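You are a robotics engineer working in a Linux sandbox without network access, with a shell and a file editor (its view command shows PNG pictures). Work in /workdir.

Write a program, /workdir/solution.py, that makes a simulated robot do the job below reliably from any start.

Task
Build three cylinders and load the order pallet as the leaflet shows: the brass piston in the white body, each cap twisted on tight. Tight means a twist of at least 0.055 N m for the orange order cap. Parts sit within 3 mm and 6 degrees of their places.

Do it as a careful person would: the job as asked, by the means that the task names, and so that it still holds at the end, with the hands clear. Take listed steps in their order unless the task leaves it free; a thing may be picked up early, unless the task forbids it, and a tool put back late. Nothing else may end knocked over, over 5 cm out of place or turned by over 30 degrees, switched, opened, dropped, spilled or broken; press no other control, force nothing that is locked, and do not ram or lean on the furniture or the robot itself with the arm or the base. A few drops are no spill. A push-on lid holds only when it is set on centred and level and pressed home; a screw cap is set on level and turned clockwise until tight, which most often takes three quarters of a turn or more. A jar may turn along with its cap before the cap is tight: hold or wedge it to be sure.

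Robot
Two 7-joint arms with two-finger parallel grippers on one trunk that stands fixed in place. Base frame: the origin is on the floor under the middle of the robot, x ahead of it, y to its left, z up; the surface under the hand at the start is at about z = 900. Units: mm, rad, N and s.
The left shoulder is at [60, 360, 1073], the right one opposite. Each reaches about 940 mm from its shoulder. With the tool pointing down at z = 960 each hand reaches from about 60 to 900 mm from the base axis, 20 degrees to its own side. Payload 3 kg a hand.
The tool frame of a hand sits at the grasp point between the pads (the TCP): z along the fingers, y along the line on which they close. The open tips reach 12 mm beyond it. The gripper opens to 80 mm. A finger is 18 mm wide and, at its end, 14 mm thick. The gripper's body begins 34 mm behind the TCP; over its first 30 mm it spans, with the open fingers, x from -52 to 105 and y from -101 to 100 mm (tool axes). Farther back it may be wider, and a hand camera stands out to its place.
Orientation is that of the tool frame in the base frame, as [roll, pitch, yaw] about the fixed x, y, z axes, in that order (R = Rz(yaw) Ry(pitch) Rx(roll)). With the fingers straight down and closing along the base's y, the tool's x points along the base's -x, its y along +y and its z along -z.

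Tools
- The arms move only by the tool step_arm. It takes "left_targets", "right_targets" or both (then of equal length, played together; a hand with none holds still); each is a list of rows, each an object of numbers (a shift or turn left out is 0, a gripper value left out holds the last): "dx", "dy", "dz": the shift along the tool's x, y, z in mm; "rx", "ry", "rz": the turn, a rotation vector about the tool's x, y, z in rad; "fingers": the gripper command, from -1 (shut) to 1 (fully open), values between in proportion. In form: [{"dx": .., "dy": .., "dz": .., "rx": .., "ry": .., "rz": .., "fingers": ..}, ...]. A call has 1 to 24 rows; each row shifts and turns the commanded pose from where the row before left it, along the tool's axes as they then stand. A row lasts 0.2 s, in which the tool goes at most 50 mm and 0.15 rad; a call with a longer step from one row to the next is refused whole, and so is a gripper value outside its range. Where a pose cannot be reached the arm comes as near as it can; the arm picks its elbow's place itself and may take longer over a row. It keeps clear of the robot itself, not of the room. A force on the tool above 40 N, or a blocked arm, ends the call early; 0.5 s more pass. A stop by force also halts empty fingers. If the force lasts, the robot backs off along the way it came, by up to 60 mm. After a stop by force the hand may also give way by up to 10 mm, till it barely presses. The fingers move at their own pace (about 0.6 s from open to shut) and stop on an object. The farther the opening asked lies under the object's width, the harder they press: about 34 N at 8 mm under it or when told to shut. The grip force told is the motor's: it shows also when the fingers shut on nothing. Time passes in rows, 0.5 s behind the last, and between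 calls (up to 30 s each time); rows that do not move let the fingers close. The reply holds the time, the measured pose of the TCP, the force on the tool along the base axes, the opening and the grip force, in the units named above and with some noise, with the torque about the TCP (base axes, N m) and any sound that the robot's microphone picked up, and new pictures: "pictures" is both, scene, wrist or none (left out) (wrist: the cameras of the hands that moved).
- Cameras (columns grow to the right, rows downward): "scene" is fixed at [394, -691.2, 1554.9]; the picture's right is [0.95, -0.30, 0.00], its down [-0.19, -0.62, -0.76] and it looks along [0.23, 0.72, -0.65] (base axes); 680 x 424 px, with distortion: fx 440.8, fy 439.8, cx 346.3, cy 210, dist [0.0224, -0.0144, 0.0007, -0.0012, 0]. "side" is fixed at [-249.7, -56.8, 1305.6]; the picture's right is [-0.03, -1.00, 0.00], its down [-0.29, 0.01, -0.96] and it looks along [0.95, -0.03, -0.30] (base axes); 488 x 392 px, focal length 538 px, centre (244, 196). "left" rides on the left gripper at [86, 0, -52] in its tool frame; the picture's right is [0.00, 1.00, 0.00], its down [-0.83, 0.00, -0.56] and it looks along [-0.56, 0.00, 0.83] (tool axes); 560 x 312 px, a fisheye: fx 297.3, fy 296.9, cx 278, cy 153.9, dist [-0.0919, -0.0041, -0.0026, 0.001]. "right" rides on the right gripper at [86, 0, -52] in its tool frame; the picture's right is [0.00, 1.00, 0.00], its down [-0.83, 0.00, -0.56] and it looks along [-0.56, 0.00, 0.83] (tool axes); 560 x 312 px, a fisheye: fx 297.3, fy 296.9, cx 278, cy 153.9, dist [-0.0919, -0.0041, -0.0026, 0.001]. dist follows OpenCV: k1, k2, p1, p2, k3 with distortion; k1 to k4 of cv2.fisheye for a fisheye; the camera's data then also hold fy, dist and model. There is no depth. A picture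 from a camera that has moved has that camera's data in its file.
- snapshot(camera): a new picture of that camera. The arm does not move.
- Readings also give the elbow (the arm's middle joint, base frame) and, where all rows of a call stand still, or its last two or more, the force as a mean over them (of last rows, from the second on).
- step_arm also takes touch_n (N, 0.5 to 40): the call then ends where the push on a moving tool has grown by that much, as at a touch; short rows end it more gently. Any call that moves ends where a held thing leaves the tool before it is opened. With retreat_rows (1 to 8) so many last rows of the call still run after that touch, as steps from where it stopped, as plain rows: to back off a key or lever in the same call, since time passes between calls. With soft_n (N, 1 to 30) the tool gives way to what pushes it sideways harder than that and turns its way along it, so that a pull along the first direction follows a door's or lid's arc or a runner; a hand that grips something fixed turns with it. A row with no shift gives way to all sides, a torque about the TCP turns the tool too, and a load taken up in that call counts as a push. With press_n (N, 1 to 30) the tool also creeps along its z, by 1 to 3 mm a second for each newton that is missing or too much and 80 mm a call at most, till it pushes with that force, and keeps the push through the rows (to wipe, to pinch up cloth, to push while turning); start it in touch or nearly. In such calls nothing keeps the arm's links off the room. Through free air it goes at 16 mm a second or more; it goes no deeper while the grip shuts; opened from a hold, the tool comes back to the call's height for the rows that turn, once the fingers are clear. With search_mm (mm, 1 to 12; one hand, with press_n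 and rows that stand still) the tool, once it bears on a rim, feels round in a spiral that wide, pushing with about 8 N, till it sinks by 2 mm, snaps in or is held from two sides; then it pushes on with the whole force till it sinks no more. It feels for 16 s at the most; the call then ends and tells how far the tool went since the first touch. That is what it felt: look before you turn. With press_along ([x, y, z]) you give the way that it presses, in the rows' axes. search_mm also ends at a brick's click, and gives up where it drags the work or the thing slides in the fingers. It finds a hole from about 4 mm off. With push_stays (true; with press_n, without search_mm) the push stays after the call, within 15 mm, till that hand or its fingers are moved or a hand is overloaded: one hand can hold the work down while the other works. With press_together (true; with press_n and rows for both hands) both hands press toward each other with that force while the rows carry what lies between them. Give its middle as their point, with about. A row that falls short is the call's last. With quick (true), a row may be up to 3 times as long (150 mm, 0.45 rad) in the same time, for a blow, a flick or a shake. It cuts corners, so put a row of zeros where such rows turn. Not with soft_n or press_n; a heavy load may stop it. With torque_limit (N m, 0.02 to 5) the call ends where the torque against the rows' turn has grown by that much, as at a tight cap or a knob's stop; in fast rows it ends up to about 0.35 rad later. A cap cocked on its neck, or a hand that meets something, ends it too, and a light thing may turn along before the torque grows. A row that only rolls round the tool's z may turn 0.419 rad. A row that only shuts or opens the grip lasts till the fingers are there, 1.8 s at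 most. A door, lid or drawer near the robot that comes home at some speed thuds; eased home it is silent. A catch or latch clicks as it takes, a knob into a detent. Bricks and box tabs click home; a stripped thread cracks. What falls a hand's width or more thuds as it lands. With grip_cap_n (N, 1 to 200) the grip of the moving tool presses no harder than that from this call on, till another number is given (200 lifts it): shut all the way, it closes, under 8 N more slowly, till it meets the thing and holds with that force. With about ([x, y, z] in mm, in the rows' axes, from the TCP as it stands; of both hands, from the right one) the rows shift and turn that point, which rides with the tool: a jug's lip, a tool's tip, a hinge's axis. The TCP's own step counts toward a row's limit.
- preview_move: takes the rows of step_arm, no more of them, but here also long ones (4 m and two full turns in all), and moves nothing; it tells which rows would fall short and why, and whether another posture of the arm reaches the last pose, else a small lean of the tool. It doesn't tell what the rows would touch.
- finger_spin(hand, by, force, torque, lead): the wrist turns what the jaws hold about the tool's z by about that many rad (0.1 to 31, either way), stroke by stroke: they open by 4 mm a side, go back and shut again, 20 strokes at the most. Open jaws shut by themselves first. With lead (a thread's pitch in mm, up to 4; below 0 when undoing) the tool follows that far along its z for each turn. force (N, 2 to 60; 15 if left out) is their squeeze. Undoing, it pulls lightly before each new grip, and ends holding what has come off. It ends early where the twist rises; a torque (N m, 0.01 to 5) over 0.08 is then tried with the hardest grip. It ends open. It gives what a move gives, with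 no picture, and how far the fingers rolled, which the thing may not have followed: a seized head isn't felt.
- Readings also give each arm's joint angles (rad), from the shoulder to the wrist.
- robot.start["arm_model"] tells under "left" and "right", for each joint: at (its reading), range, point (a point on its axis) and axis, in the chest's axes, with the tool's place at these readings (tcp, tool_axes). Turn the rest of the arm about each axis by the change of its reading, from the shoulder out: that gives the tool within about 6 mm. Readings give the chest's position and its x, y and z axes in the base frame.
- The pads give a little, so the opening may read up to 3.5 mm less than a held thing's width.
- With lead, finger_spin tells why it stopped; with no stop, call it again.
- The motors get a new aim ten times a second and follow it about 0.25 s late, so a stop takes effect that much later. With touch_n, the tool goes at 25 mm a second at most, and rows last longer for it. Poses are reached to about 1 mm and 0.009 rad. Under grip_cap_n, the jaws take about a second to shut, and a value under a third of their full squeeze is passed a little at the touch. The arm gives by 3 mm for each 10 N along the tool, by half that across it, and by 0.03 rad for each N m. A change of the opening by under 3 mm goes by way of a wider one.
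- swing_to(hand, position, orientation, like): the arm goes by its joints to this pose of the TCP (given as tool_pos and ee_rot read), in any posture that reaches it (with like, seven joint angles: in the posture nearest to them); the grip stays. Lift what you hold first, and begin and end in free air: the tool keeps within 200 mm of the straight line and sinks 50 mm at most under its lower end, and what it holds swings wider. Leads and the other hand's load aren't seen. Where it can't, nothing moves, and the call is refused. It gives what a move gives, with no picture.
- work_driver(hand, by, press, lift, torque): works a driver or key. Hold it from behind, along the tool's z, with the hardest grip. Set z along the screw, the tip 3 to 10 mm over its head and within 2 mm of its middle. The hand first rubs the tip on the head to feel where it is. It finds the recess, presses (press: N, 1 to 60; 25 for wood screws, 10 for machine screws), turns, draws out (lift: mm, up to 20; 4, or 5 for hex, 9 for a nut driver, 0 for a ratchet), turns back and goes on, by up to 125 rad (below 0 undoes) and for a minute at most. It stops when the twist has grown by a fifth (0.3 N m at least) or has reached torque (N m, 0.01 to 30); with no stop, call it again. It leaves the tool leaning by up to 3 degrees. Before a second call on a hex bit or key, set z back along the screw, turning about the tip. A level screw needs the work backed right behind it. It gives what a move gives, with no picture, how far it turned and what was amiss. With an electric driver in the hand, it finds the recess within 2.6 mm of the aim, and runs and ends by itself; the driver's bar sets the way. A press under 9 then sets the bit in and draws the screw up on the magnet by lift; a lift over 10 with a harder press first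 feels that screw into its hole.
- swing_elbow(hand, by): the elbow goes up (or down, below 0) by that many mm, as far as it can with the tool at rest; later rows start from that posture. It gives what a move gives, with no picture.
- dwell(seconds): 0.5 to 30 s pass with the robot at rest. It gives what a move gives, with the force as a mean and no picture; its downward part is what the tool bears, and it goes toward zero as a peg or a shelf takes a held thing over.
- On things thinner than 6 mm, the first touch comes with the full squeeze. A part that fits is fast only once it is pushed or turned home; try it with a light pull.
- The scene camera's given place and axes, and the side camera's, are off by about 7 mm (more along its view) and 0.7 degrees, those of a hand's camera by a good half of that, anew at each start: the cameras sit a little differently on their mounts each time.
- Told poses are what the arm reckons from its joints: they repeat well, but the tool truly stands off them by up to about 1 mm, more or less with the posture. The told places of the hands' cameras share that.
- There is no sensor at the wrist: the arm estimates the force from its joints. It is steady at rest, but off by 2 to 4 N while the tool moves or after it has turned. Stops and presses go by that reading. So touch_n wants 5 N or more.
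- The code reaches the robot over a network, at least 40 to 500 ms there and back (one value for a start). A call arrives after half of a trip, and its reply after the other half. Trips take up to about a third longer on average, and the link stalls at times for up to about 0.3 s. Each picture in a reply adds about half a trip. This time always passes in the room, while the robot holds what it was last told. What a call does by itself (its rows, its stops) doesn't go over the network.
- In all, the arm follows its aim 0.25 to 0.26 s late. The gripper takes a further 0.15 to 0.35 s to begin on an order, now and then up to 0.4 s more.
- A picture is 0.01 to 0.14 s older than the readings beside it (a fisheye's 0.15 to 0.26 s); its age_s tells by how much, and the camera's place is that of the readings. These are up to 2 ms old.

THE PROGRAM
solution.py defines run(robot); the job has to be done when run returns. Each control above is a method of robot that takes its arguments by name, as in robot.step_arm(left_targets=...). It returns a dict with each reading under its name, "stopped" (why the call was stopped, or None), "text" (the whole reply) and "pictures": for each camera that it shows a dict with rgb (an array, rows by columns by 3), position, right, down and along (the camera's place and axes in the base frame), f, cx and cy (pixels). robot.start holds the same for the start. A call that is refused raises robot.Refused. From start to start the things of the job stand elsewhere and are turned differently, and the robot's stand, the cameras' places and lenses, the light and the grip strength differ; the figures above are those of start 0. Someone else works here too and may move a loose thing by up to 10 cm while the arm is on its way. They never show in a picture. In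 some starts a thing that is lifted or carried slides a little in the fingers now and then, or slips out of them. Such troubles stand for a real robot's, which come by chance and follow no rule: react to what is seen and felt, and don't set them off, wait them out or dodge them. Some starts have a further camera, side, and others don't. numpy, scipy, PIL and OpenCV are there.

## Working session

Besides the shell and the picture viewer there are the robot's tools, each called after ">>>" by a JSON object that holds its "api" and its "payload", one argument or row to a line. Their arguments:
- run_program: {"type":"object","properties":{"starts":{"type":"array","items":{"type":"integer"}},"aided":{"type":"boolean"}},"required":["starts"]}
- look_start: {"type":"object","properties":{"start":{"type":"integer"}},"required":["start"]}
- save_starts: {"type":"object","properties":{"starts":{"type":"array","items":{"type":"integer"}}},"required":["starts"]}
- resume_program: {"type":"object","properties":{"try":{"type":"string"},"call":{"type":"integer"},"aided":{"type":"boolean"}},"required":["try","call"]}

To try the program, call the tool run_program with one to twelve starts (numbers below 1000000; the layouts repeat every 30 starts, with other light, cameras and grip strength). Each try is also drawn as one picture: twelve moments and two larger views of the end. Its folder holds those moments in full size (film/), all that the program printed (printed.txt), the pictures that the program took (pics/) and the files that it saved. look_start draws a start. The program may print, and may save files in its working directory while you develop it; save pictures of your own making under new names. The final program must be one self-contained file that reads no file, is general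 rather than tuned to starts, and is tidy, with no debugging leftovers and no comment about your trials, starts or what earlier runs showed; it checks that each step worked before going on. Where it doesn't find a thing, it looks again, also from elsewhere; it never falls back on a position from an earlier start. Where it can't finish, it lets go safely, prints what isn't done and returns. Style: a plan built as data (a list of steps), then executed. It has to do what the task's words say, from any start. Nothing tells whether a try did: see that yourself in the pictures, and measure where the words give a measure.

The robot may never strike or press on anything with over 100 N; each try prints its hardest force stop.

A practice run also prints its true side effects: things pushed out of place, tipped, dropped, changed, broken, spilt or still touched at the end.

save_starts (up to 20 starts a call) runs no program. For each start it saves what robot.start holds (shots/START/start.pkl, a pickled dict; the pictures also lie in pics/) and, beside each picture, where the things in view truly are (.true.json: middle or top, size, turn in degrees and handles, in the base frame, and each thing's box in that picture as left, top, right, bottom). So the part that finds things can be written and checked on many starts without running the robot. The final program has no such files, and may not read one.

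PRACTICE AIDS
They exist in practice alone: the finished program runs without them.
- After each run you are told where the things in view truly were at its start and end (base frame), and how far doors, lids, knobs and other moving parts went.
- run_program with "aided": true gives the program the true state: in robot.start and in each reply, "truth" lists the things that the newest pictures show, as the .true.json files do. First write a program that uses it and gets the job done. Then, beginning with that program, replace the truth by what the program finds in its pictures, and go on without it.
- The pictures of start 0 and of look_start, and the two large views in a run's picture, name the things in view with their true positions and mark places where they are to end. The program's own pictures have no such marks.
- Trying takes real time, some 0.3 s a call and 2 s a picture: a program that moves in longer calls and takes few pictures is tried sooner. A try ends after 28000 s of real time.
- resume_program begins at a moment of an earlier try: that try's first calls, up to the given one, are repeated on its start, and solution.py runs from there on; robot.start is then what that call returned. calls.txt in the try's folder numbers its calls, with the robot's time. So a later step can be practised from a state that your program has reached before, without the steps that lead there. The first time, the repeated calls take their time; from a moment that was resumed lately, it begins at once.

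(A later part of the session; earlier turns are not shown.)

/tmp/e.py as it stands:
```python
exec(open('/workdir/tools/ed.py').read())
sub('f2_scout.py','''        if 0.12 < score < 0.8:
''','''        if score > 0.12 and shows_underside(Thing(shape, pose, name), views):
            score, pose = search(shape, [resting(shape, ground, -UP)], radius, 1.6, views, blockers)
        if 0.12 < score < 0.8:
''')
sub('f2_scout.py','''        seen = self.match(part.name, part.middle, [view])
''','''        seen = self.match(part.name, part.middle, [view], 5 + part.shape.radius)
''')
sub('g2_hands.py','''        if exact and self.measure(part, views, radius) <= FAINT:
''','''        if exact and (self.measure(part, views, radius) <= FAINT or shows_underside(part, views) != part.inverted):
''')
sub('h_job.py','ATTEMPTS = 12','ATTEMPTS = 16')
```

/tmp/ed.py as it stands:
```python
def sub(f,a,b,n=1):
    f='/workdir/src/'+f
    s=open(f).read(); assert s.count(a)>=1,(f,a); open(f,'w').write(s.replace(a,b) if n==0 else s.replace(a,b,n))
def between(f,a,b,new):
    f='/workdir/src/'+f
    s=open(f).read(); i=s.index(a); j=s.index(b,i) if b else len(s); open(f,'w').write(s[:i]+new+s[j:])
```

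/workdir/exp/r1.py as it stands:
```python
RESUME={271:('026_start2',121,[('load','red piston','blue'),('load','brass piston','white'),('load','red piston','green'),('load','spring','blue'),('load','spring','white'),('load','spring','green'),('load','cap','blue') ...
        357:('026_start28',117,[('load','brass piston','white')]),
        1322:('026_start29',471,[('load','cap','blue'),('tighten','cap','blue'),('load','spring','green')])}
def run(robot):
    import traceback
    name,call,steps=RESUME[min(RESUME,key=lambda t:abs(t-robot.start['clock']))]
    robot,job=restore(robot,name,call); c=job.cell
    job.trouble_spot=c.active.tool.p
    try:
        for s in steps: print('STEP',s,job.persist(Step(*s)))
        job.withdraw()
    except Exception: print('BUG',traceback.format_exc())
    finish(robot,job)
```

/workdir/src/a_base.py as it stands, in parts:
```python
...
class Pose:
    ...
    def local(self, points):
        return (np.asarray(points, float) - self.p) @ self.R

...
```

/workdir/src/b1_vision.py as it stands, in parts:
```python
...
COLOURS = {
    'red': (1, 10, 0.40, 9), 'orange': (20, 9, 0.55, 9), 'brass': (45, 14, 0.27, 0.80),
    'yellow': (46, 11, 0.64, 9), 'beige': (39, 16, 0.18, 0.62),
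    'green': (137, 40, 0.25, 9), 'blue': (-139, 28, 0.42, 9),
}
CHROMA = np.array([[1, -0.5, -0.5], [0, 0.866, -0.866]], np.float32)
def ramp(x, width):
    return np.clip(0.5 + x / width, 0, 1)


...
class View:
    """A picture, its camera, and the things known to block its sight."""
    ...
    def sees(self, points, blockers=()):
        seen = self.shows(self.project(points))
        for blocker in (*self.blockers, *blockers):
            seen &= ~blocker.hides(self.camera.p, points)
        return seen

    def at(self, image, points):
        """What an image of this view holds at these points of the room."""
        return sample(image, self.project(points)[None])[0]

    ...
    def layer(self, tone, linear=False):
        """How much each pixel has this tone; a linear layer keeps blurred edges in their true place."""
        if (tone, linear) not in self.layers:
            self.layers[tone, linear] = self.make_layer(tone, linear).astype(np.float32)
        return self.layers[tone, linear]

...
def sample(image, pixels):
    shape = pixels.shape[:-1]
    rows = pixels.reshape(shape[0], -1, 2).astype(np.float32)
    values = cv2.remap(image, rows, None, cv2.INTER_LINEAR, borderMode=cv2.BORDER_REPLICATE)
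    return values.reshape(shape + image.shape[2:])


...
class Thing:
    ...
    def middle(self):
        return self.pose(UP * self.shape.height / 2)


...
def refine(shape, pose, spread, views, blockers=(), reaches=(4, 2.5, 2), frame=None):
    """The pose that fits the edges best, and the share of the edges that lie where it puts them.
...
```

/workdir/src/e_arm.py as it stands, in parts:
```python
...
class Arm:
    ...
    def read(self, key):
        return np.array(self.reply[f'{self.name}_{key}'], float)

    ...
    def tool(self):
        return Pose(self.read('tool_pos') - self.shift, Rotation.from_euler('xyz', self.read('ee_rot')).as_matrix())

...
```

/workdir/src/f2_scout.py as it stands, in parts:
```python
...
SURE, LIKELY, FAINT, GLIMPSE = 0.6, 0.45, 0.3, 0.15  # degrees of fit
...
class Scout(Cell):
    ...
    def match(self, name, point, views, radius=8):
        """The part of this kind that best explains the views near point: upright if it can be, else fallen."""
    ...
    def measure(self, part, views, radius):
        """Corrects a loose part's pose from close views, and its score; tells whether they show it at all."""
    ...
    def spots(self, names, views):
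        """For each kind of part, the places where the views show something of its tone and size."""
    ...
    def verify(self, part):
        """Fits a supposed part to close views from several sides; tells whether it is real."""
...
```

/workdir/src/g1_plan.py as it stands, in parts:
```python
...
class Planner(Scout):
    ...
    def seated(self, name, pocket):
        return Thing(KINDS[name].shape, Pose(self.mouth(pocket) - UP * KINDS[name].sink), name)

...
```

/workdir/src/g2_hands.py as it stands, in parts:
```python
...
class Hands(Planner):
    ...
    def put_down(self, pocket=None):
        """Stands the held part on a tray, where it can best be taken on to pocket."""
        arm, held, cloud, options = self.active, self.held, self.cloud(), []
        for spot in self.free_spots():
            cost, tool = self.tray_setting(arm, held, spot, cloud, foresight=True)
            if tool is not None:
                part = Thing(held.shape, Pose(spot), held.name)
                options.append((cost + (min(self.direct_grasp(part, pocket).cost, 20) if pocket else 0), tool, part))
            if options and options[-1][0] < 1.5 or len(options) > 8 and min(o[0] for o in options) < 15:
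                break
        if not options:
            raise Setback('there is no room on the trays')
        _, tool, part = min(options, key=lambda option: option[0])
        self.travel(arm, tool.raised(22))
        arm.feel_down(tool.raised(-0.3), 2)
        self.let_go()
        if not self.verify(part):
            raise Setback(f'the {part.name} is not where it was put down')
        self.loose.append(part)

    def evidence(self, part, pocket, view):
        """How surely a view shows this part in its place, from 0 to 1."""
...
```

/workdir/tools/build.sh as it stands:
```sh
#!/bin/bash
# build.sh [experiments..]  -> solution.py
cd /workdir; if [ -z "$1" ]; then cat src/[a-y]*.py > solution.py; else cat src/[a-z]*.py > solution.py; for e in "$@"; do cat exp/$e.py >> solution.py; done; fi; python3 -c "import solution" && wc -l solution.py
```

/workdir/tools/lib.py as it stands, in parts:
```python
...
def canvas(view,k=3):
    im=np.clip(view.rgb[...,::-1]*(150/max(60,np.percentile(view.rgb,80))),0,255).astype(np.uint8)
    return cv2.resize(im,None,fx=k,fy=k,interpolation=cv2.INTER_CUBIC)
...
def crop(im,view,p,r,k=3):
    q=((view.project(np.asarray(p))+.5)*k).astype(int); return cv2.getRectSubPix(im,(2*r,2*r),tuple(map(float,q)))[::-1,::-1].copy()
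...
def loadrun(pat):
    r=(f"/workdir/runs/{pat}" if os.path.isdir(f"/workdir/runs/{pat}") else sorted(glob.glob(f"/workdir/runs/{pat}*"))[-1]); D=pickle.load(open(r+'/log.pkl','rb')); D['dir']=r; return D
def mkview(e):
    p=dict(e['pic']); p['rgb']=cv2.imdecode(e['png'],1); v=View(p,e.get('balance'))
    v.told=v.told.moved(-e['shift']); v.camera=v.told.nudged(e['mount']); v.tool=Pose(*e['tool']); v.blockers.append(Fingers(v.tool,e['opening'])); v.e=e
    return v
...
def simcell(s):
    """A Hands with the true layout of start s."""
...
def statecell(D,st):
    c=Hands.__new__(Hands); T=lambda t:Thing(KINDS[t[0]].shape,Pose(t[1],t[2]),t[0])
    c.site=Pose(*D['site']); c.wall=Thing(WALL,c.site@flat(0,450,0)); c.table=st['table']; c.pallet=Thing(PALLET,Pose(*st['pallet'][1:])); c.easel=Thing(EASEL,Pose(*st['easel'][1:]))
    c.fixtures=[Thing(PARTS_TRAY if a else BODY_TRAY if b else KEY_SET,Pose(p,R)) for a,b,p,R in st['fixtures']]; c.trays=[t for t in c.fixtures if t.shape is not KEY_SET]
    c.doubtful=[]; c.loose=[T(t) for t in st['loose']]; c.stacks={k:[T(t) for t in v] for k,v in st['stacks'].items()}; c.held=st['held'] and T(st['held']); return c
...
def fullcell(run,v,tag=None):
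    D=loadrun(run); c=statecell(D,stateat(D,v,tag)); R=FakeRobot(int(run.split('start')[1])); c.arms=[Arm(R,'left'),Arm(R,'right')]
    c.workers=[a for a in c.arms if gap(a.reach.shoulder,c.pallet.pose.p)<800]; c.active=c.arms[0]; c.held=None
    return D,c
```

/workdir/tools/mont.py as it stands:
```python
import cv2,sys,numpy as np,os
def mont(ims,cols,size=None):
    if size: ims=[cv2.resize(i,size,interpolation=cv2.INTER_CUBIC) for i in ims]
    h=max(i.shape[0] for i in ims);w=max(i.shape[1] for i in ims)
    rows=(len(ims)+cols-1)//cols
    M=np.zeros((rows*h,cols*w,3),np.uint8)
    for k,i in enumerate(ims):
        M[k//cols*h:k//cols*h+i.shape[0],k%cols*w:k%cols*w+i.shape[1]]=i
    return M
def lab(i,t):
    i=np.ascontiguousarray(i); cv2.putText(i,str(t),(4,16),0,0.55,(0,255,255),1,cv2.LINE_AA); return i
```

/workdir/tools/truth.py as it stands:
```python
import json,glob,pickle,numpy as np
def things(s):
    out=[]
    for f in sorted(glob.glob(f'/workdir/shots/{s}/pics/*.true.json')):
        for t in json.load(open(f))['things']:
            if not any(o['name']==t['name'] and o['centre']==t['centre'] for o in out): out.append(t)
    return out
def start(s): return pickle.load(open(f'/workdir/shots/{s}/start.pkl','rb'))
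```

```bash
cd /workdir; sed -i 's/    job.trouble_spot=c.active.tool.p/    job.trouble_spot=c.active.tool.p; globals()["ATTEMPTS"]=8/' exp/r1.py; tools/build.sh full r1
```

```text
2252 solution.py
```

>>> {"api": "resume_program", "payload": {
  "try": "026_start28",
  "call": 117,
  "aided": true
}}

```text
start 28: the program ran to its end; ended at 1666 s after 340 calls; force stops 0; side effects: none; picture: runs/028_start28/film.png
truly, at the start (base frame, mm): green order body middle [692.0, 16.0, 916.0], turned -135.0 degrees; red order piston middle [516.0, -259.0, 914.0], turned 122.0 degrees; black order spring middle [600.0, -263.0, 907.0], turned 72.0 degrees; white order body middle [799.0, 132.0, 911.0], turned -167.0 degrees; brass order piston middle [506.0, -79.0, 910.0], turned 4.0 degrees; black order spring middle [378.0, -225.0, 907.0], turned -149.0 degrees; blue order body middle [892.0, 84.0, 912.0], turned 81.0 degrees; red order piston middle [499.0, -299.0, 914.0], turned -35.0 degrees; black order spring middle [501.0, -385.0, 907.0], turned 59.0 degrees; data carrier middle [780.0, 5.0, 913.0], turned 134.0 degrees; orange order cap middle [494.0, -174.0, 908.0], turned 45.0 degrees; orange order cap middle [447.0, -221.0, 908.0], turned 45.0 degrees; orange order cap middle [567.0, -447.0, 904.0], turned 173.0 degrees; order leaflet middle [807.0, -241.0, 1033.0], turned -135.0 degrees; order pallet middle [618.0, -101.0, 920.0], turned 135.0 degrees; order parts tray middle [479.0, -253.0, 904.0], turned -135.0 degrees
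truly, at the end (base frame, mm): green order body middle [682.0, -84.0, 947.0], turned -90.0 degrees; red order piston middle [555.0, -117.0, 948.0], turned 124.0 degrees; black order spring middle [600.0, -263.0, 907.0], turned 72.0 degrees; white order body middle [601.0, -164.0, 946.0], turned -167.0 degrees; brass order piston middle [730.0, 45.0, 910.0], turned -2.0 degrees; black order spring middle [378.0, -225.0, 907.0], turned -149.0 degrees; blue order body middle [555.0, -117.0, 947.0], turned -79.0 degrees; red order piston middle [499.0, -299.0, 914.0], turned -35.0 degrees; black order spring middle [501.0, -385.0, 907.0], turned 59.0 degrees; data carrier middle [780.0, 5.0, 913.0], turned 134.0 degrees; orange order cap middle [494.0, -174.0, 908.0], turned 45.0 degrees; orange order cap middle [447.0, -221.0, 908.0], turned 45.0 degrees; orange order cap middle [567.0, -447.0, 904.0], turned 173.0 degrees; order parts tray middle [479.0, -253.0, 904.0], turned -135.0 degrees
```

>>> {"api": "resume_program", "payload": {
  "try": "026_start2",
  "call": 121,
  "aided": true
}}

```text
start 2: the program ran to its end; ended at 717 s after 204 calls; force stops 0; side effects: none; picture: runs/029_start2/film.png
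truly, at the start (base frame, mm): green order body middle [476.0, 767.0, 912.0], turned 123.0 degrees; red order piston middle [477.0, 232.0, 910.0], turned 152.0 degrees; black order spring middle [263.0, 383.0, 907.0], turned 97.0 degrees; white order body middle [326.0, 760.0, 911.0], turned -103.0 degrees; brass order piston middle [435.0, 187.0, 914.0], turned -102.0 degrees; black order spring middle [473.0, 301.0, 907.0], turned 166.0 degrees; blue order body middle [401.0, 640.0, 916.0], turned 164.0 degrees; red order piston middle [265.0, 466.0, 910.0], turned 158.0 degrees; black order spring middle [262.0, 317.0, 907.0], turned 153.0 degrees; data carrier middle [328.0, 665.0, 913.0], turned -90.0 degrees; orange order cap middle [322.0, 326.0, 908.0], turned 90.0 degrees; orange order cap middle [347.0, 263.0, 908.0], turned 4.0 degrees; orange order cap middle [537.0, 215.0, 904.0], turned 125.0 degrees; order pallet middle [358.0, 466.0, 920.0], turned -180.0 degrees; hex key set middle [475.0, 520.0, 914.0], turned -90.0 degrees; order body tray middle [368.0, 634.0, 904.0], turned -90.0 degrees
truly, at the end (base frame, mm): green order body middle [390.0, 524.0, 947.0], turned 136.0 degrees; red order piston middle [390.0, 523.0, 948.0], turned -108.0 degrees; black order spring middle [324.0, 409.0, 949.0], turned 162.0 degrees; white order body middle [391.0, 409.0, 946.0], turned -103.0 degrees; brass order piston middle [392.0, 409.0, 948.0], turned -111.0 degrees; black order spring middle [391.0, 409.0, 949.0], turned 166.0 degrees; blue order body middle [325.0, 409.0, 947.0], turned 164.0 degrees; red order piston middle [324.0, 409.0, 948.0], turned 170.0 degrees; data carrier middle [324.0, 662.0, 913.0], turned -90.0 degrees; orange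 order cap middle [391.0, 409.0, 958.0], turned 139.0 degrees; orange order cap middle [325.0, 409.0, 960.0], turned 4.0 degrees; orange order cap middle [390.0, 524.0, 960.0], turned -175.0 degrees; order pallet middle [358.0, 466.0, 920.0], turned -180.0 degrees; order leaflet middle [591.0, 500.0, 1033.0], turned -90.0 degrees; hex key set middle [475.0, 520.0, 914.0], turned -90.0 degrees; order parts tray middle [369.0, 260.0, 904.0], turned -90.0 degrees
```

```bash
cd /workdir; for r in $(ls -d runs/02[89]_*); do echo == $r; grep -v '^$' $r/printed.txt | grep "pick\|put_down\|verify\|setback\|STEP\|BUG\|place:\|seek" | cut -c1-170 | head -50; done
```

```text
== runs/028_start28
#0 t357 pick> left brass piston at [-93.61 -63.47   0.  ] cost 0.0 h4 p-0.00 open 21
#1   pick raised the brass piston is not where it was seen
setback, load the brass piston (white pocket): the brass piston is not where it was seen
#6   seek: [('brass piston', 0.94, -70, -14, 'L103')]
#6 t372 pick> left brass piston at [-71.17 -24.85   8.63] cost 16.4 h-5 p0.20 open 36
#7   pick: w56.7 gave up
#7 t383 pick> left brass piston at [-71.27 -24.53   8.63] cost 15.9 h-3 p0.20 open 36
#12   pick: w20.0 held [ -4.24 -10.2    7.09] ax [ 2.68 55.65] sh0.00
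#18   verify: False [('brass piston', 0.0, -21, 179)]
#18   put_down raised the brass piston is not where it was put down
setback, load the brass piston (white pocket): the brass piston is not where it was put down
#48   verify: False [('brass piston', 0.33, 77, 120, 'L103')]
#51   verify: False [('brass piston', 0.41, 74, 218, 'L40')]
#54   verify: False [('brass piston', 0.36, -59, 114)]
#54   seek: [('spring', 0.9, 101, -127)]
#57 t568 pick> left brass piston at [ 79.67 223.38   4.62] cost 5.8 h40 p0.39 open 21
#58   pick raised the brass piston is not where it was seen
setback, load the brass piston (white pocket): the brass piston is not where it was seen
#85   verify: False [('brass piston', 0.32, 77, 120, 'L103')]
#88   verify: False [('brass piston', 0.36, -59, 114)]
#88   seek: [('spring', 0.91, 101, -127)]
#115   verify: False [('brass piston', 0.32, 78, 121, 'L103')]
#118   verify: False [('brass piston', 0.35, -60, 115)]
#118   seek: [('spring', 0.92, 101, -127)]
#121 t814 pick> left brass piston at [-60.27 115.48   3.9 ] cost 0.0 h-45 p-0.00 open 21
#122   pick raised the brass piston is not where it was seen
setback, load the brass piston (white pocket): the brass piston is not where it was seen
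#149   verify: False [('brass piston', 0.32, 77, 120, 'L103')]
#152   verify: False [('brass piston', 0.32, 78, 208, 'L103')]
#155   verify: False [('brass piston', 0.41, 76, 218, 'L44')]
#158   verify: False [('brass piston', 0.28, -60, 115)]
#158   seek: [('spring', 0.92, 102, -127)]
#185   verify: False [('brass piston', 0.32, 77, 120, 'L103')]
#188   verify: False [('brass piston', 0.28, -60, 115)]
#188   seek: [('spring', 0.91, 101, -127)]
#212   verify: False [('brass piston', 0.32, 78, 120, 'L103')]
#215   verify: False [('brass piston', 0.3, -60, 115)]
setback, load the brass piston (white pocket): no brass piston is in sight and in reach
#245   verify: False [('brass piston', 0.31, 77, 120, 'L103')]
#248   verify: False [('brass piston', 0.3, -60, 115)]
#248   seek: [('spring', 0.9, 102, -127)]
#272   verify: False [('brass piston', 0.32, 77, 120, 'L103')]
#275   verify: False [('brass piston', 0.3, -60, 114)]
setback, load the brass piston (white pocket): no brass piston is in sight and in reach
#305   verify: False [('brass piston', 0.33, 77, 120, 'L103')]
#308   verify: False [('brass piston', 0.28, -60, 115)]
#308   seek: [('spring', 0.9, 101, -127)]
#332   verify: False [('brass piston', 0.33, 77, 120, 'L103')]
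#335   verify: False [('brass piston', 0.31, -60, 115)]
setback, load the brass piston (white pocket): no brass piston is in sight and in reach
== runs/029_start2
#0 t271 pick> left red piston at [ 120.5 -234.1    0. ] cost 0.1 h20 p-0.00 open 21
#1   pick raised the red piston is not where it was seen
setback, load the red piston (blue pocket): the red piston is not where it was seen
#8   verify: True [('red piston', 0.85, 50, -109, 'L99')]
#8   seek: [('red piston', 0.85, 50, -109, 'L99')]
#8 t293 pick> left red piston at [-92.42  -1.19   0.  ] cost 1.4 h-9 p-0.30 open 21
#13   pick: w6.6 held [-4.12 -0.   25.22] ax [17.04  0.02] sh0.00
#24   place: v10 T blue [325, 409] y164 t0 z[934, 959] | red [324, 409] y170 t0 z[937, 958]
STEP ('load', 'red piston', 'blue') True
#24 t323 pick> left brass piston at [  77.62 -279.89    3.9 ] cost 0.0 h0 p-0.00 open 21
#29   pick: w6.6 held [ 0.1 -0.  26. ] ax [0.   0.02] sh0.00
#39   place: v15 T white [391, 409] y-103 t0 z[934, 957] | brass [392, 409] y-111 t0 z[937, 958]
STEP ('load', 'brass piston', 'white') True
#39 t349 pick> left red piston at [  48.95 -119.77   15.91] cost 19.8 h-97 p-0.20 open 21
#44   pick: w6.2 held [-14.05   0.     4.91] ax [53.43 -0.02] sh0.00
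#51   verify: True [('red piston', 0.76, 36, 174, 'L109')]
#51   put_down: [('red piston', 0.76, 36, 174, 'L109')]
#51 t385 pick> left red piston at [ 42.27 166.37  14.48] cost 3.4 h-52 p0.48 open 21
#56   pick: w6.2 held [-13.88   0.    14.59] ax [56.62 -0.02] sh0.00
#62   verify: True [('red piston', 0.89, 21, -255)]
#62   put_down: [('red piston', 0.89, 21, -255)]
#62 t438 pick> left red piston at [  21.58 -255.74    3.9 ] cost 0.0 h0 p-0.00 open 21
#67   pick: w6.6 held [-0.71  0.   25.6 ] ax [ 0.11 -0.02] sh0.00
#77   place: v31 T green [391, 523] y137 t0 z[934, 959] | red [390, 522] y-106 t0 z[937, 958]
STEP ('load', 'red piston', 'green') True
#84   verify: True [('spring', 0.77, 39, -161)]
#84   seek: [('spring', 0.77, 39, -161)]
#84 t487 pick> left spring at [  39.7 -161.7    3.9] cost 0.2 h-29 p-0.00 open 28
#88   pick raised the spring is not where it was seen
setback, load the spring (blue pocket): the spring is not where it was seen
#94   verify: True [('spring', 0.89, 41, -157)]
#94   seek: [('spring', 0.89, 41, -157)]
#94 t509 pick> left spring at [  41.2  -157.55    3.9 ] cost 0.2 h-59 p-0.00 open 28
#99   pick: w13.4 held [ 0.47 -0.02 20.6 ] ax [0.   0.15] sh0.00
#109   place: v49 T black [324, 409] y162 t0 z[942, 956] | blue [325, 409] y164 t0 z[934, 959] | red [324, 409] y170 t0 z[937, 958]
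STEP ('load', 'spring', 'blue') True
#109 t540 pick> left spring at [ 115.61 -165.69    0.  ] cost 1.2 h0 p0.10 open 28
#114   pick: w13.9 held [ 0.24  0.   18.97] ax [-5.61 -0.02] sh0.00
#124   place: v54 T white [391, 409] y-103 t0 z[934, 957] | brass [392, 409] y-111 t0 z[937, 958] | black [391, 409] y166 t0 z[942, 956]
STEP ('load', 'spring', 'white') True
#125 t570 pick> left spring at [ -95.49 -150.2     0.  ] cost 1.8 h10 p-0.39 open 28
#130   pick: w14.1 held [-2.66 -0.02 18.76] ax [22.47  0.19] sh0.00
#141   place: v60 T green [391, 524] y136 t0 z[934, 959] | red [391, 523] y-108 t0 z[937, 958] | black [390, 523] y137 t0 z[942, 956]
STEP ('load', 'spring', 'green') True
#147   verify: True [('cap', 0.87, 44, -183)]
#147   seek: [('cap', 0.87, 44, -183)]
#147 t615 pick> left cap at [ -10.49 -203.7     3.9 ] cost 0.1 h0 p-0.00 open 54
#152   pick: w38.5 held [ 0.34 -0.01 16.7 ] ax [-0.11  0.09] sh0.00
#162   place: v71 T black [324, 409] y162 t0 z[942, 956] | blue [325, 409] y164 t0 z[934, 959] | red [324, 409] y170 t0 z[937, 958] | orange [325, 409] y4 t0 z[956, 964]
STEP ('load', 'cap', 'blue') True
```

```bash
cd /workdir; python3 - <<'E'
exec(open('/workdir/tools/lib.py').read())
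D=loadrun('028_start28'); ims=[]; p=np.array([730,45,910.])
for i,e in enumerate(D['views'][:40]):
    v=mkview(e)
    if i>6 and v.sees(p[None])[0] and np.linalg.norm(v.camera.p-p)<300 and len(ims)<12:
        ims.append(lab(crop(canvas(v),v,p,110),i)); L=cv2.resize((np.clip(v.layer('brass'),0,1)*255).astype(np.uint8),None,fx=3,fy=3); ims.append(crop(cv2.merge([L]*3),v,p,110))
        for q in (p,p+[0,25,-6]):
            c=v.at(v.rgb,q[None])[0]; ch=CHROMA@c; print(i,c,'hue %.0f sat %.2f'%(math.degrees(math.atan2(ch[1],ch[0])),np.linalg.norm(ch)/(c.mean()+4)),end=' | ')
        print()
cv2.imwrite('/workdir/pics/odd.png',mont(ims,6))
E
```

```text
7 [80.4  66.66 36.03] hue 42 sat 0.60 | 7 [95.04 83.25 60.06] hue 41 sat 0.37 | 
8 [93.56 77.94 40.14] hue 43 sat 0.64 | 8 [109.27  94.17  67.76] hue 39 sat 0.39 | 
9 [94.15 79.42 44.69] hue 43 sat 0.57 | 9 [94.8  81.05 58.53] hue 38 sat 0.39 | 
14 [120.24 100.7   58.87] hue 42 sat 0.56 | 14 [114.42  98.86  71.61] hue 39 sat 0.38 | 
15 [112.95  94.36  56.61] hue 41 sat 0.54 | 15 [120.   102.03  72.26] hue 38 sat 0.41 | 
16 [119.73 101.54  58.79] hue 43 sat 0.56 | 16 [114.33  97.35  69.45] hue 38 sat 0.40 | 
```

View /workdir/pics/odd.png

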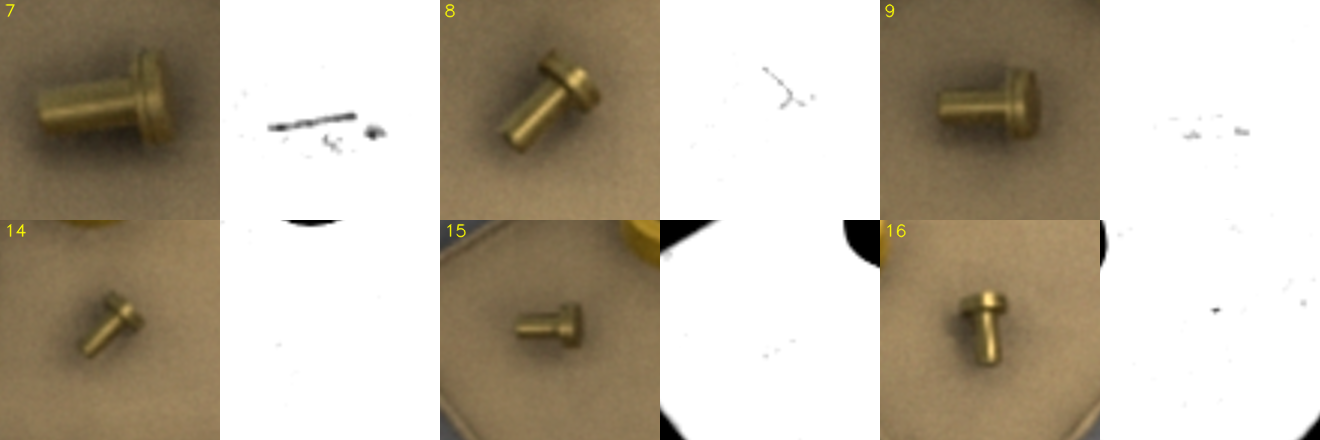

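```bash
cd /workdir; python3 - <<'E'
exec(open('/workdir/tools/lib.py').read())
print([tuple(int(x) for x in c.site.local(p.middle)[:2]) for s in range(30) for c in [simcell(s)] for p in c.loose if p.name=='brass piston'])
old=View.make_layer
def new(self,tone,linear):
    L=old(self,tone,linear)
    if tone!='brass': return L
    hue=COLOURS[tone][0]; along=np.array([math.cos(math.radians(hue)),math.sin(math.radians(hue))],np.float32)
    smooth=cv2.GaussianBlur(self.rgb,(0,0),0.7); sat=(smooth@CHROMA.T@along)/(smooth.mean(2)+4)
    back=cv2.medianBlur(np.clip(255*sat,0,255).astype(np.uint8),75)/255
    if linear: return L-back*self.rgb.mean(2)
    return L*ramp(sat-back-0.09,0.1)
D,c=fullcell('028_start28',9); p=np.array([730,45,910.]); c.loose=[t for t in c.loose if t.name!='brass piston']
for f in (old,new):
    View.make_layer=f
    V=[mkview(D['views'][i]) for i in (7,8,9)]
    for n in (1,3):
        m=c.match('brass piston',p,V[:n],12); s=m.score; ok=c.measure(m,V[:n],2); print(f.__name__,n,'%.2f'%s,ok,'%.2f'%m.score,m.middle,math.degrees(m.pose.lean))
    V=[mkview(D['views'][i]) for i in range(16,24)]; sp=c.spots(['brass piston'],V)['brass piston']
    F=sorted((c.match('brass piston',s,V) for s in sp),key=lambda t:-t.score); print(len(sp),[(round(t.score,2),t.middle[:2].round()) for t in F[:4]])
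# regression: all logged measurements of brass pistons in batch 024
for r in sorted(glob.glob('/workdir/runs/024_*')):
    D=loadrun(os.path.basename(r)); out=[]
    for st in D['state']:
        if st['tag']=='measure' and st['part'][0]=='brass piston' or st['tag']=='evidence' and st['name']=='brass piston' or st['tag']=='gauge' and st['held'][0]=='brass piston':
            res=[]
            for f in (old,new):
                View.make_layer=f; c=statecell(D,st); v=mkview(D['views'][st['v']])
                if st['tag']=='measure':
                    part=[t for t in c.loose if t.name=='brass piston'][0]; c.measure(part,[v],2); res.append((part.score,part.pose.p))
                elif st['tag']=='gauge':
                    pose,sh=refine(c.held.shape,v.tool@c.held.pose,[2,2,0,0,0,0],[v],c.loaded); res.append((sh,pose.p))
                else: res.append((c.evidence(c.seated('brass piston','white'),'white',v),np.zeros(3)))
            out.append('%s %.2f>%.2f d%.2f'%(st['tag'][0],res[0][0],res[1][0],math.dist(res[0][1],res[1][1])))
    print(os.path.basename(r),' | '.join(out))
E
```

```text
[(191, -277), (-84, 53), (77, -279), (-91, 25), (-78, -239), (-84, -306), (-92, 68), (93, -79), (131, -255), (65, -229), (-42, -294), (217, -253), (102, -65), (25, -243), (91, -45), (166, -244), (30, -125), (-77, -147), (19, -209), (146, -282), (110, -175), (-94, -127), (-80, -178), (-99, -239), (-16, -152), (54, -234), (-98, 24), (-97, -273), (-94, -63), (226, -252)]
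make_layer 1 0.08 False 0.14 [739.6  51.4 914.5] 0.0
make_layer 3 0.03 False 0.07 [739.6  51.4 914.5] 0.0
63 [(np.float64(0.36), array([826.,   6.])), (np.float64(0.32), array([662.,  34.])), (np.float64(0.09), array([768., -48.])), (np.float64(0.09), array([ 393., -343.]))]
new 1 0.84 True 0.80 [730.81  46.17 910.11] 103.87752980299399
new 3 0.88 True 0.87 [731.08  45.96 910.11] 103.87752980299399
29 [(np.float64(0.87), array([731.,  46.])), (np.float64(0.54), array([830.,   4.])), (np.float64(0.51), array([739.,  98.])), (np.float64(0.5), array([725.,  97.]))]
024_start11 m 0.95>0.95 d0.00 | m 0.94>0.93 d0.06 | g 0.81>0.81 d0.00 | e 1.00>1.00 d0.00
024_start13 m 0.96>0.96 d0.03 | m 0.95>0.96 d0.01 | g 0.88>0.88 d0.00 | e 1.00>1.00 d0.00
024_start14 m 0.96>0.97 d0.03 | m 0.96>0.96 d0.01 | g 1.00>1.00 d0.00 | e 1.00>1.00 d0.00
024_start17 m 0.96>0.96 d0.01 | m 0.96>0.96 d0.01 | g 0.93>0.93 d0.00 | e 1.00>1.00 d0.00
024_start18 m 0.89>0.93 d0.02 | m 0.96>0.98 d0.10 | g 1.00>1.00 d0.00 | e 1.00>1.00 d0.00
024_start20 m 0.98>0.98 d0.01 | m 0.95>0.94 d0.04 | g 0.92>0.92 d0.00 | e 1.00>1.00 d0.00
024_start21 m 0.96>0.96 d0.00 | m 0.97>0.97 d0.00 | g 0.96>0.96 d0.00 | e 1.00>1.00 d0.00
024_start22 m 0.97>0.97 d0.01 | m 0.93>0.95 d0.01 | g 1.00>1.00 d0.01 | e 1.00>1.00 d0.00
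024_start4 m 0.98>0.98 d0.01 | m 0.91>0.92 d0.02 | g 0.89>0.89 d0.00 | e 1.00>1.00 d0.00
024_start5 m 0.98>0.98 d0.01 | m 0.96>0.97 d0.01 | g 0.96>0.96 d0.00 | e 1.00>1.00 d0.00
024_start6 m 0.96>0.96 d0.01 | m 0.93>0.93 d0.00 | g 0.88>0.85 d0.01 | e 1.00>1.00 d0.00
024_start9 m 0.98>0.98 d0.00 | m 0.95>0.95 d0.04 | g 0.85>0.89 d0.04 | e 1.00>1.00 d0.00
```

```bash
cd /workdir; python3 - <<'E'
exec(open('tools/ed.py').read())
between('b1_vision.py',"        if linear:\n            return self.rgb @ (along","def sample(",'''        smooth = cv2.GaussianBlur(self.rgb, (0, 0), 0.7)
        chroma = smooth @ CHROMA.T
        strength, aside = chroma @ along, np.abs(chroma @ [-along[1], along[0]])
        saturation, around = strength / (smooth.mean(2) + 4), 0
        if tone == 'brass':  # on the beige tray it stands out only by its deeper colour
            around = cv2.medianBlur(np.clip(255 * saturation, 0, 255).astype(np.uint8), 75) / 255
        if linear:
            return self.rgb @ (along @ CHROMA) - around * self.rgb.mean(2)
        return (ramp(tolerance - np.degrees(np.arctan2(aside, strength)), 0.6 * tolerance)
                * ramp(saturation - least, 0.6 * least) * ramp(most - saturation, 0.15)
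                * ramp(saturation - around - 0.09, 0.1))


''')
E
grep -h "put_down: \[('white" runs/*/printed.txt | head; python3 - <<'E'
exec(open('/workdir/tools/lib.py').read())
print([tuple(int(x) for x in c.site.local(p.middle)[:2]) for s in range(30) for c in [simcell(s)] for p in c.loose if p.name=='white body'])
E
```

```text
#67   put_down: [('white body', 0.89, 18, -251)]
#106   put_down: [('white body', 0.55, 17, -158)]
#105   put_down: [('white body', 0.89, 17, -252)]
[(40, 309), (11, 267), (-32, 294), (70, 293), (-32, 309), (-84, 276), (94, 309), (-62, 273), (89, 276), (101, -53), (65, 279), (16, 321), (86, 258), (32, 185), (72, 325), (85, 296), (18, 137), (63, 184), (64, 276), (55, 164), (106, 298), (101, -39), (96, 282), (0, 301), (0, 270), (2, 128), (70, 298), (-46, 312), (-36, 292), (-12, 280)]
```

```bash
cd /workdir; python3 - <<'E'
exec(open('tools/ed.py').read())
sub('g2_hands.py',"        if not self.verify(part):\n","        if not self.verify(part) and part.score < LIKELY:\n")
E
sed -i 's/globals()\["ATTEMPTS"\]=8/globals()["ATTEMPTS"]=7; globals()["SEARCHES"]=1/' exp/r1.py; tools/build.sh full r1
```

```text
2255 solution.py
```

>>> {"api": "resume_program", "payload": {
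  "try": "026_start28",
  "call": 117,
  "aided": true
}}

```text
start 28: the program ran to its end; ended at 549 s after 53 calls; force stops 0; side effects: none; picture: runs/030_start28/film.png
truly, at the start (base frame, mm): green order body middle [692.0, 16.0, 916.0], turned -135.0 degrees; red order piston middle [516.0, -259.0, 914.0], turned 122.0 degrees; black order spring middle [600.0, -263.0, 907.0], turned 72.0 degrees; white order body middle [799.0, 132.0, 911.0], turned -167.0 degrees; brass order piston middle [506.0, -79.0, 910.0], turned 4.0 degrees; black order spring middle [378.0, -225.0, 907.0], turned -149.0 degrees; blue order body middle [892.0, 84.0, 912.0], turned 81.0 degrees; red order piston middle [499.0, -299.0, 914.0], turned -35.0 degrees; black order spring middle [501.0, -385.0, 907.0], turned 59.0 degrees; data carrier middle [780.0, 5.0, 913.0], turned 134.0 degrees; orange order cap middle [494.0, -174.0, 908.0], turned 45.0 degrees; orange order cap middle [447.0, -221.0, 908.0], turned 45.0 degrees; orange order cap middle [567.0, -447.0, 904.0], turned 173.0 degrees; order leaflet middle [807.0, -241.0, 1033.0], turned -135.0 degrees; order pallet middle [618.0, -101.0, 920.0], turned 135.0 degrees; order parts tray middle [479.0, -253.0, 904.0], turned -135.0 degrees
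truly, at the end (base frame, mm): green order body middle [682.0, -84.0, 947.0], turned -90.0 degrees; red order piston middle [555.0, -117.0, 948.0], turned 124.0 degrees; black order spring middle [600.0, -263.0, 907.0], turned 72.0 degrees; white order body middle [601.0, -164.0, 946.0], turned -167.0 degrees; brass order piston middle [601.0, -163.0, 948.0], turned 131.0 degrees; black order spring middle [378.0, -225.0, 907.0], turned -149.0 degrees; blue order body middle [555.0, -117.0, 947.0], turned -79.0 degrees; red order piston middle [499.0, -299.0, 914.0], turned -35.0 degrees; black order spring middle [501.0, -385.0, 907.0], turned 59.0 degrees; data carrier middle [777.0, 5.0, 913.0], turned 136.0 degrees; orange order cap middle [494.0, -174.0, 908.0], turned 45.0 degrees; orange order cap middle [447.0, -221.0, 908.0], turned 45.0 degrees; orange order cap middle [567.0, -447.0, 904.0], turned 173.0 degrees; order parts tray middle [479.0, -253.0, 904.0], turned -135.0 degrees
```

>>> {"api": "resume_program", "payload": {
  "try": "026_start29",
  "call": 471,
  "aided": true
}}

```text
start 29: the program ran to its end; ended at 1783 s after 156 calls; force stops 0; side effects: none; picture: runs/031_start29/film.png
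truly, at the start (base frame, mm): green order body middle [674.0, 38.0, 916.0], turned -41.0 degrees; red order piston middle [506.0, -163.0, 914.0], turned 158.0 degrees; black order spring middle [501.0, -15.0, 907.0], turned -4.0 degrees; white order body middle [773.0, 142.0, 911.0], turned 126.0 degrees; brass order piston middle [565.0, -404.0, 910.0], turned 95.0 degrees; black order spring middle [579.0, -211.0, 907.0], turned -45.0 degrees; blue order body middle [723.0, 80.0, 916.0], turned -136.0 degrees; red order piston middle [499.0, -364.0, 910.0], turned 128.0 degrees; black order spring middle [367.0, -234.0, 911.0], turned -95.0 degrees; data carrier middle [837.0, 97.0, 909.0], turned -104.0 degrees; orange order cap middle [458.0, -139.0, 908.0], turned 45.0 degrees; orange order cap middle [411.0, -185.0, 908.0], turned 45.0 degrees; orange order cap middle [333.0, -193.0, 906.0], turned -55.0 degrees; order leaflet middle [770.0, -215.0, 1033.0], turned -135.0 degrees; order parts tray middle [444.0, -218.0, 904.0], turned -135.0 degrees; order pallet middle [583.0, -65.0, 920.0], turned 135.0 degrees
truly, at the end (base frame, mm): green order body middle [646.0, -48.0, 947.0], turned 3.0 degrees; red order piston middle [518.0, -84.0, 948.0], turned 69.0 degrees; black order spring middle [518.0, -84.0, 949.0], turned 26.0 degrees; white order body middle [566.0, -130.0, 946.0], turned 126.0 degrees; brass order piston middle [565.0, -130.0, 948.0], turned 106.0 degrees; black order spring middle [565.0, -130.0, 949.0], turned -60.0 degrees; blue order body middle [518.0, -84.0, 947.0], turned 47.0 degrees; red order piston middle [646.0, -49.0, 948.0], turned 108.0 degrees; black order spring middle [648.0, -50.0, 949.0], turned 18.0 degrees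; data carrier middle [837.0, 97.0, 909.0], turned -104.0 degrees; orange order cap middle [460.0, -138.0, 908.0], turned 44.0 degrees; orange order cap middle [414.0, -185.0, 908.0], turned 44.0 degrees; orange order cap middle [518.0, -84.0, 960.0], turned -157.0 degrees; order parts tray middle [449.0, -218.0, 904.0], turned -136.0 degrees
```

```bash
cd /workdir; for r in $(ls -d runs/03[01]_*); do echo == $r; grep -v '^$' $r/printed.txt | grep "pick\|put_down\|verify\|setback\|STEP\|BUG\|place:\|seek" | cut -c1-170 | head -50; done
```

```text
== runs/030_start28
#0 t357 pick> left brass piston at [-93.61 -63.47   0.  ] cost 0.0 h4 p-0.00 open 21
#1   pick raised the brass piston is not where it was seen
setback, load the brass piston (white pocket): the brass piston is not where it was seen
#8   verify: True [('brass piston', 0.69, -70, -15, 'L103')]
#8   seek: [('brass piston', 0.69, -70, -15, 'L103')]
#8 t381 pick> left brass piston at [-70.47 -25.38   8.63] cost 15.4 h0 p0.10 open 36
#9   pick: w56.7 gave up
#9 t395 pick> left brass piston at [-69.99 -24.19   8.63] cost 15.9 h3 p0.20 open 36
#14   pick: w20.0 held [ -5.14 -10.19   6.46] ax [ 2.98 55.6 ] sh0.00
#20   verify: True [('brass piston', 0.89, -22, 181, 'L103')]
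#20   put_down: [('brass piston', 0.89, -22, 181, 'L103')]
#20 t435 pick> left brass piston at [-16.09 173.87  12.53] cost 2.9 h-47 p0.48 open 21
#25   pick: w6.0 held [-14.49  -0.01  16.1 ] ax [55.42  0.06] sh0.00
#33   verify: True [('brass piston', 0.92, -21, 164)]
#33   put_down: [('brass piston', 0.92, -21, 164)]
#33 t503 pick> left brass piston at [-21.75 164.55   3.9 ] cost 0.0 h-5 p-0.00 open 21
#38   pick: w6.5 held [ 0.51  0.02 25.9 ] ax [ 0.11 -0.09] sh0.00
#48   place: v21 T white [601, -164] y-167 t0 z[934, 957] | brass [601, -163] y131 t0 z[937, 958]
STEP ('load', 'brass piston', 'white') True
== runs/031_start29
#0 t1322 pick> left cap at [ -85.8  -269.14    0.  ] cost 0.0 h-4 p-0.00 open 54
#1   pick raised the cap is not where it was seen
setback, load the cap (blue pocket): the cap is not where it was seen
#16   verify: True [('cap', 0.8, -12, -62, 'L53')]
#16   seek: [('cap', 0.8, -12, -62, 'L53')]
#16 t1396 pick> right cap at [-15.42 -61.59  55.04] cost 1.8 h170 p0.20 open 54
#22   pick: w39.1 held [-2.87 -0.   10.23] ax [38.68  0.05] sh0.00
#29   verify: True [('cap', 0.95, 22, -254)]
#29   put_down: [('cap', 0.95, 22, -254)]
#29 t1450 pick> right cap at [  22.83 -254.48    3.9 ] cost 0.2 h45 p-0.00 open 54
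#34   pick: w38.4 held [ 0.17 -0.   16.5 ] ax [-0.    0.02] sh0.00
#44   place: v23 T red [517, -82] y-144 t0 z[937, 958] | black [517, -82] y173 t0 z[942, 956] | blue [518, -83] y-168 t0 z[934, 959] | orange [518, -83] y24 t0 z[956, 964
STEP ('load', 'cap', 'blue') True
STEP ('tighten', 'cap', 'blue') True
#89 t1580 pick> right spring at [  72.92 -282.75   11.15] cost 23.2 h5 p-0.00 open 28
#90   pick: w49.0 gave up
#90 t1596 pick> right spring at [  71.29 -282.83   11.15] cost 23.2 h9 p0.00 open 28
#95   pick: w14.0 held [ 6.8  -0.02 10.05] ax [-57.3    0.17] sh0.00
#101   verify: True [('spring', 0.88, -20, 157, 'L89')]
#101   put_down: [('spring', 0.88, -20, 157, 'L89')]
#101 t1634 pick> left spring at [-22.59 150.89  11.15] cost 1.8 h-106 p0.48 open 28
#108   pick: w14.3 held [-6.43  0.02 12.9 ] ax [50.31 -0.17] sh0.00
#119   verify: True [('spring', 0.95, 2, 181)]
#119   put_down: [('spring', 0.95, 2, 181)]
#119 t1708 pick> left spring at [  2.14 181.71   3.9 ] cost 0.0 h-14 p-0.00 open 28
#124   pick: w14.0 held [ 0.24  0.   19.8 ] ax [-0.   -0.03] sh0.00
setback, load the spring (green pocket): the spring has slid in the fingers
#135   verify: True [('spring', 0.94, 0, 176)]
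#135   put_down: [('spring', 0.94, 0, 176)]
#136 t1746 pick> left spring at [  0.96 176.84   3.9 ] cost 0.0 h-14 p-0.00 open 28
#141   pick: w14.0 held [-0.34  0.01 19.6 ] ax [ 0.   -0.09] sh0.00
#152   place: v51 T green [646, -48] y3 t0 z[934, 959] | red [646, -49] y108 t0 z[937, 958] | black [648, -50] y18 t0 z[942, 956]
STEP ('load', 'spring', 'green') True
```

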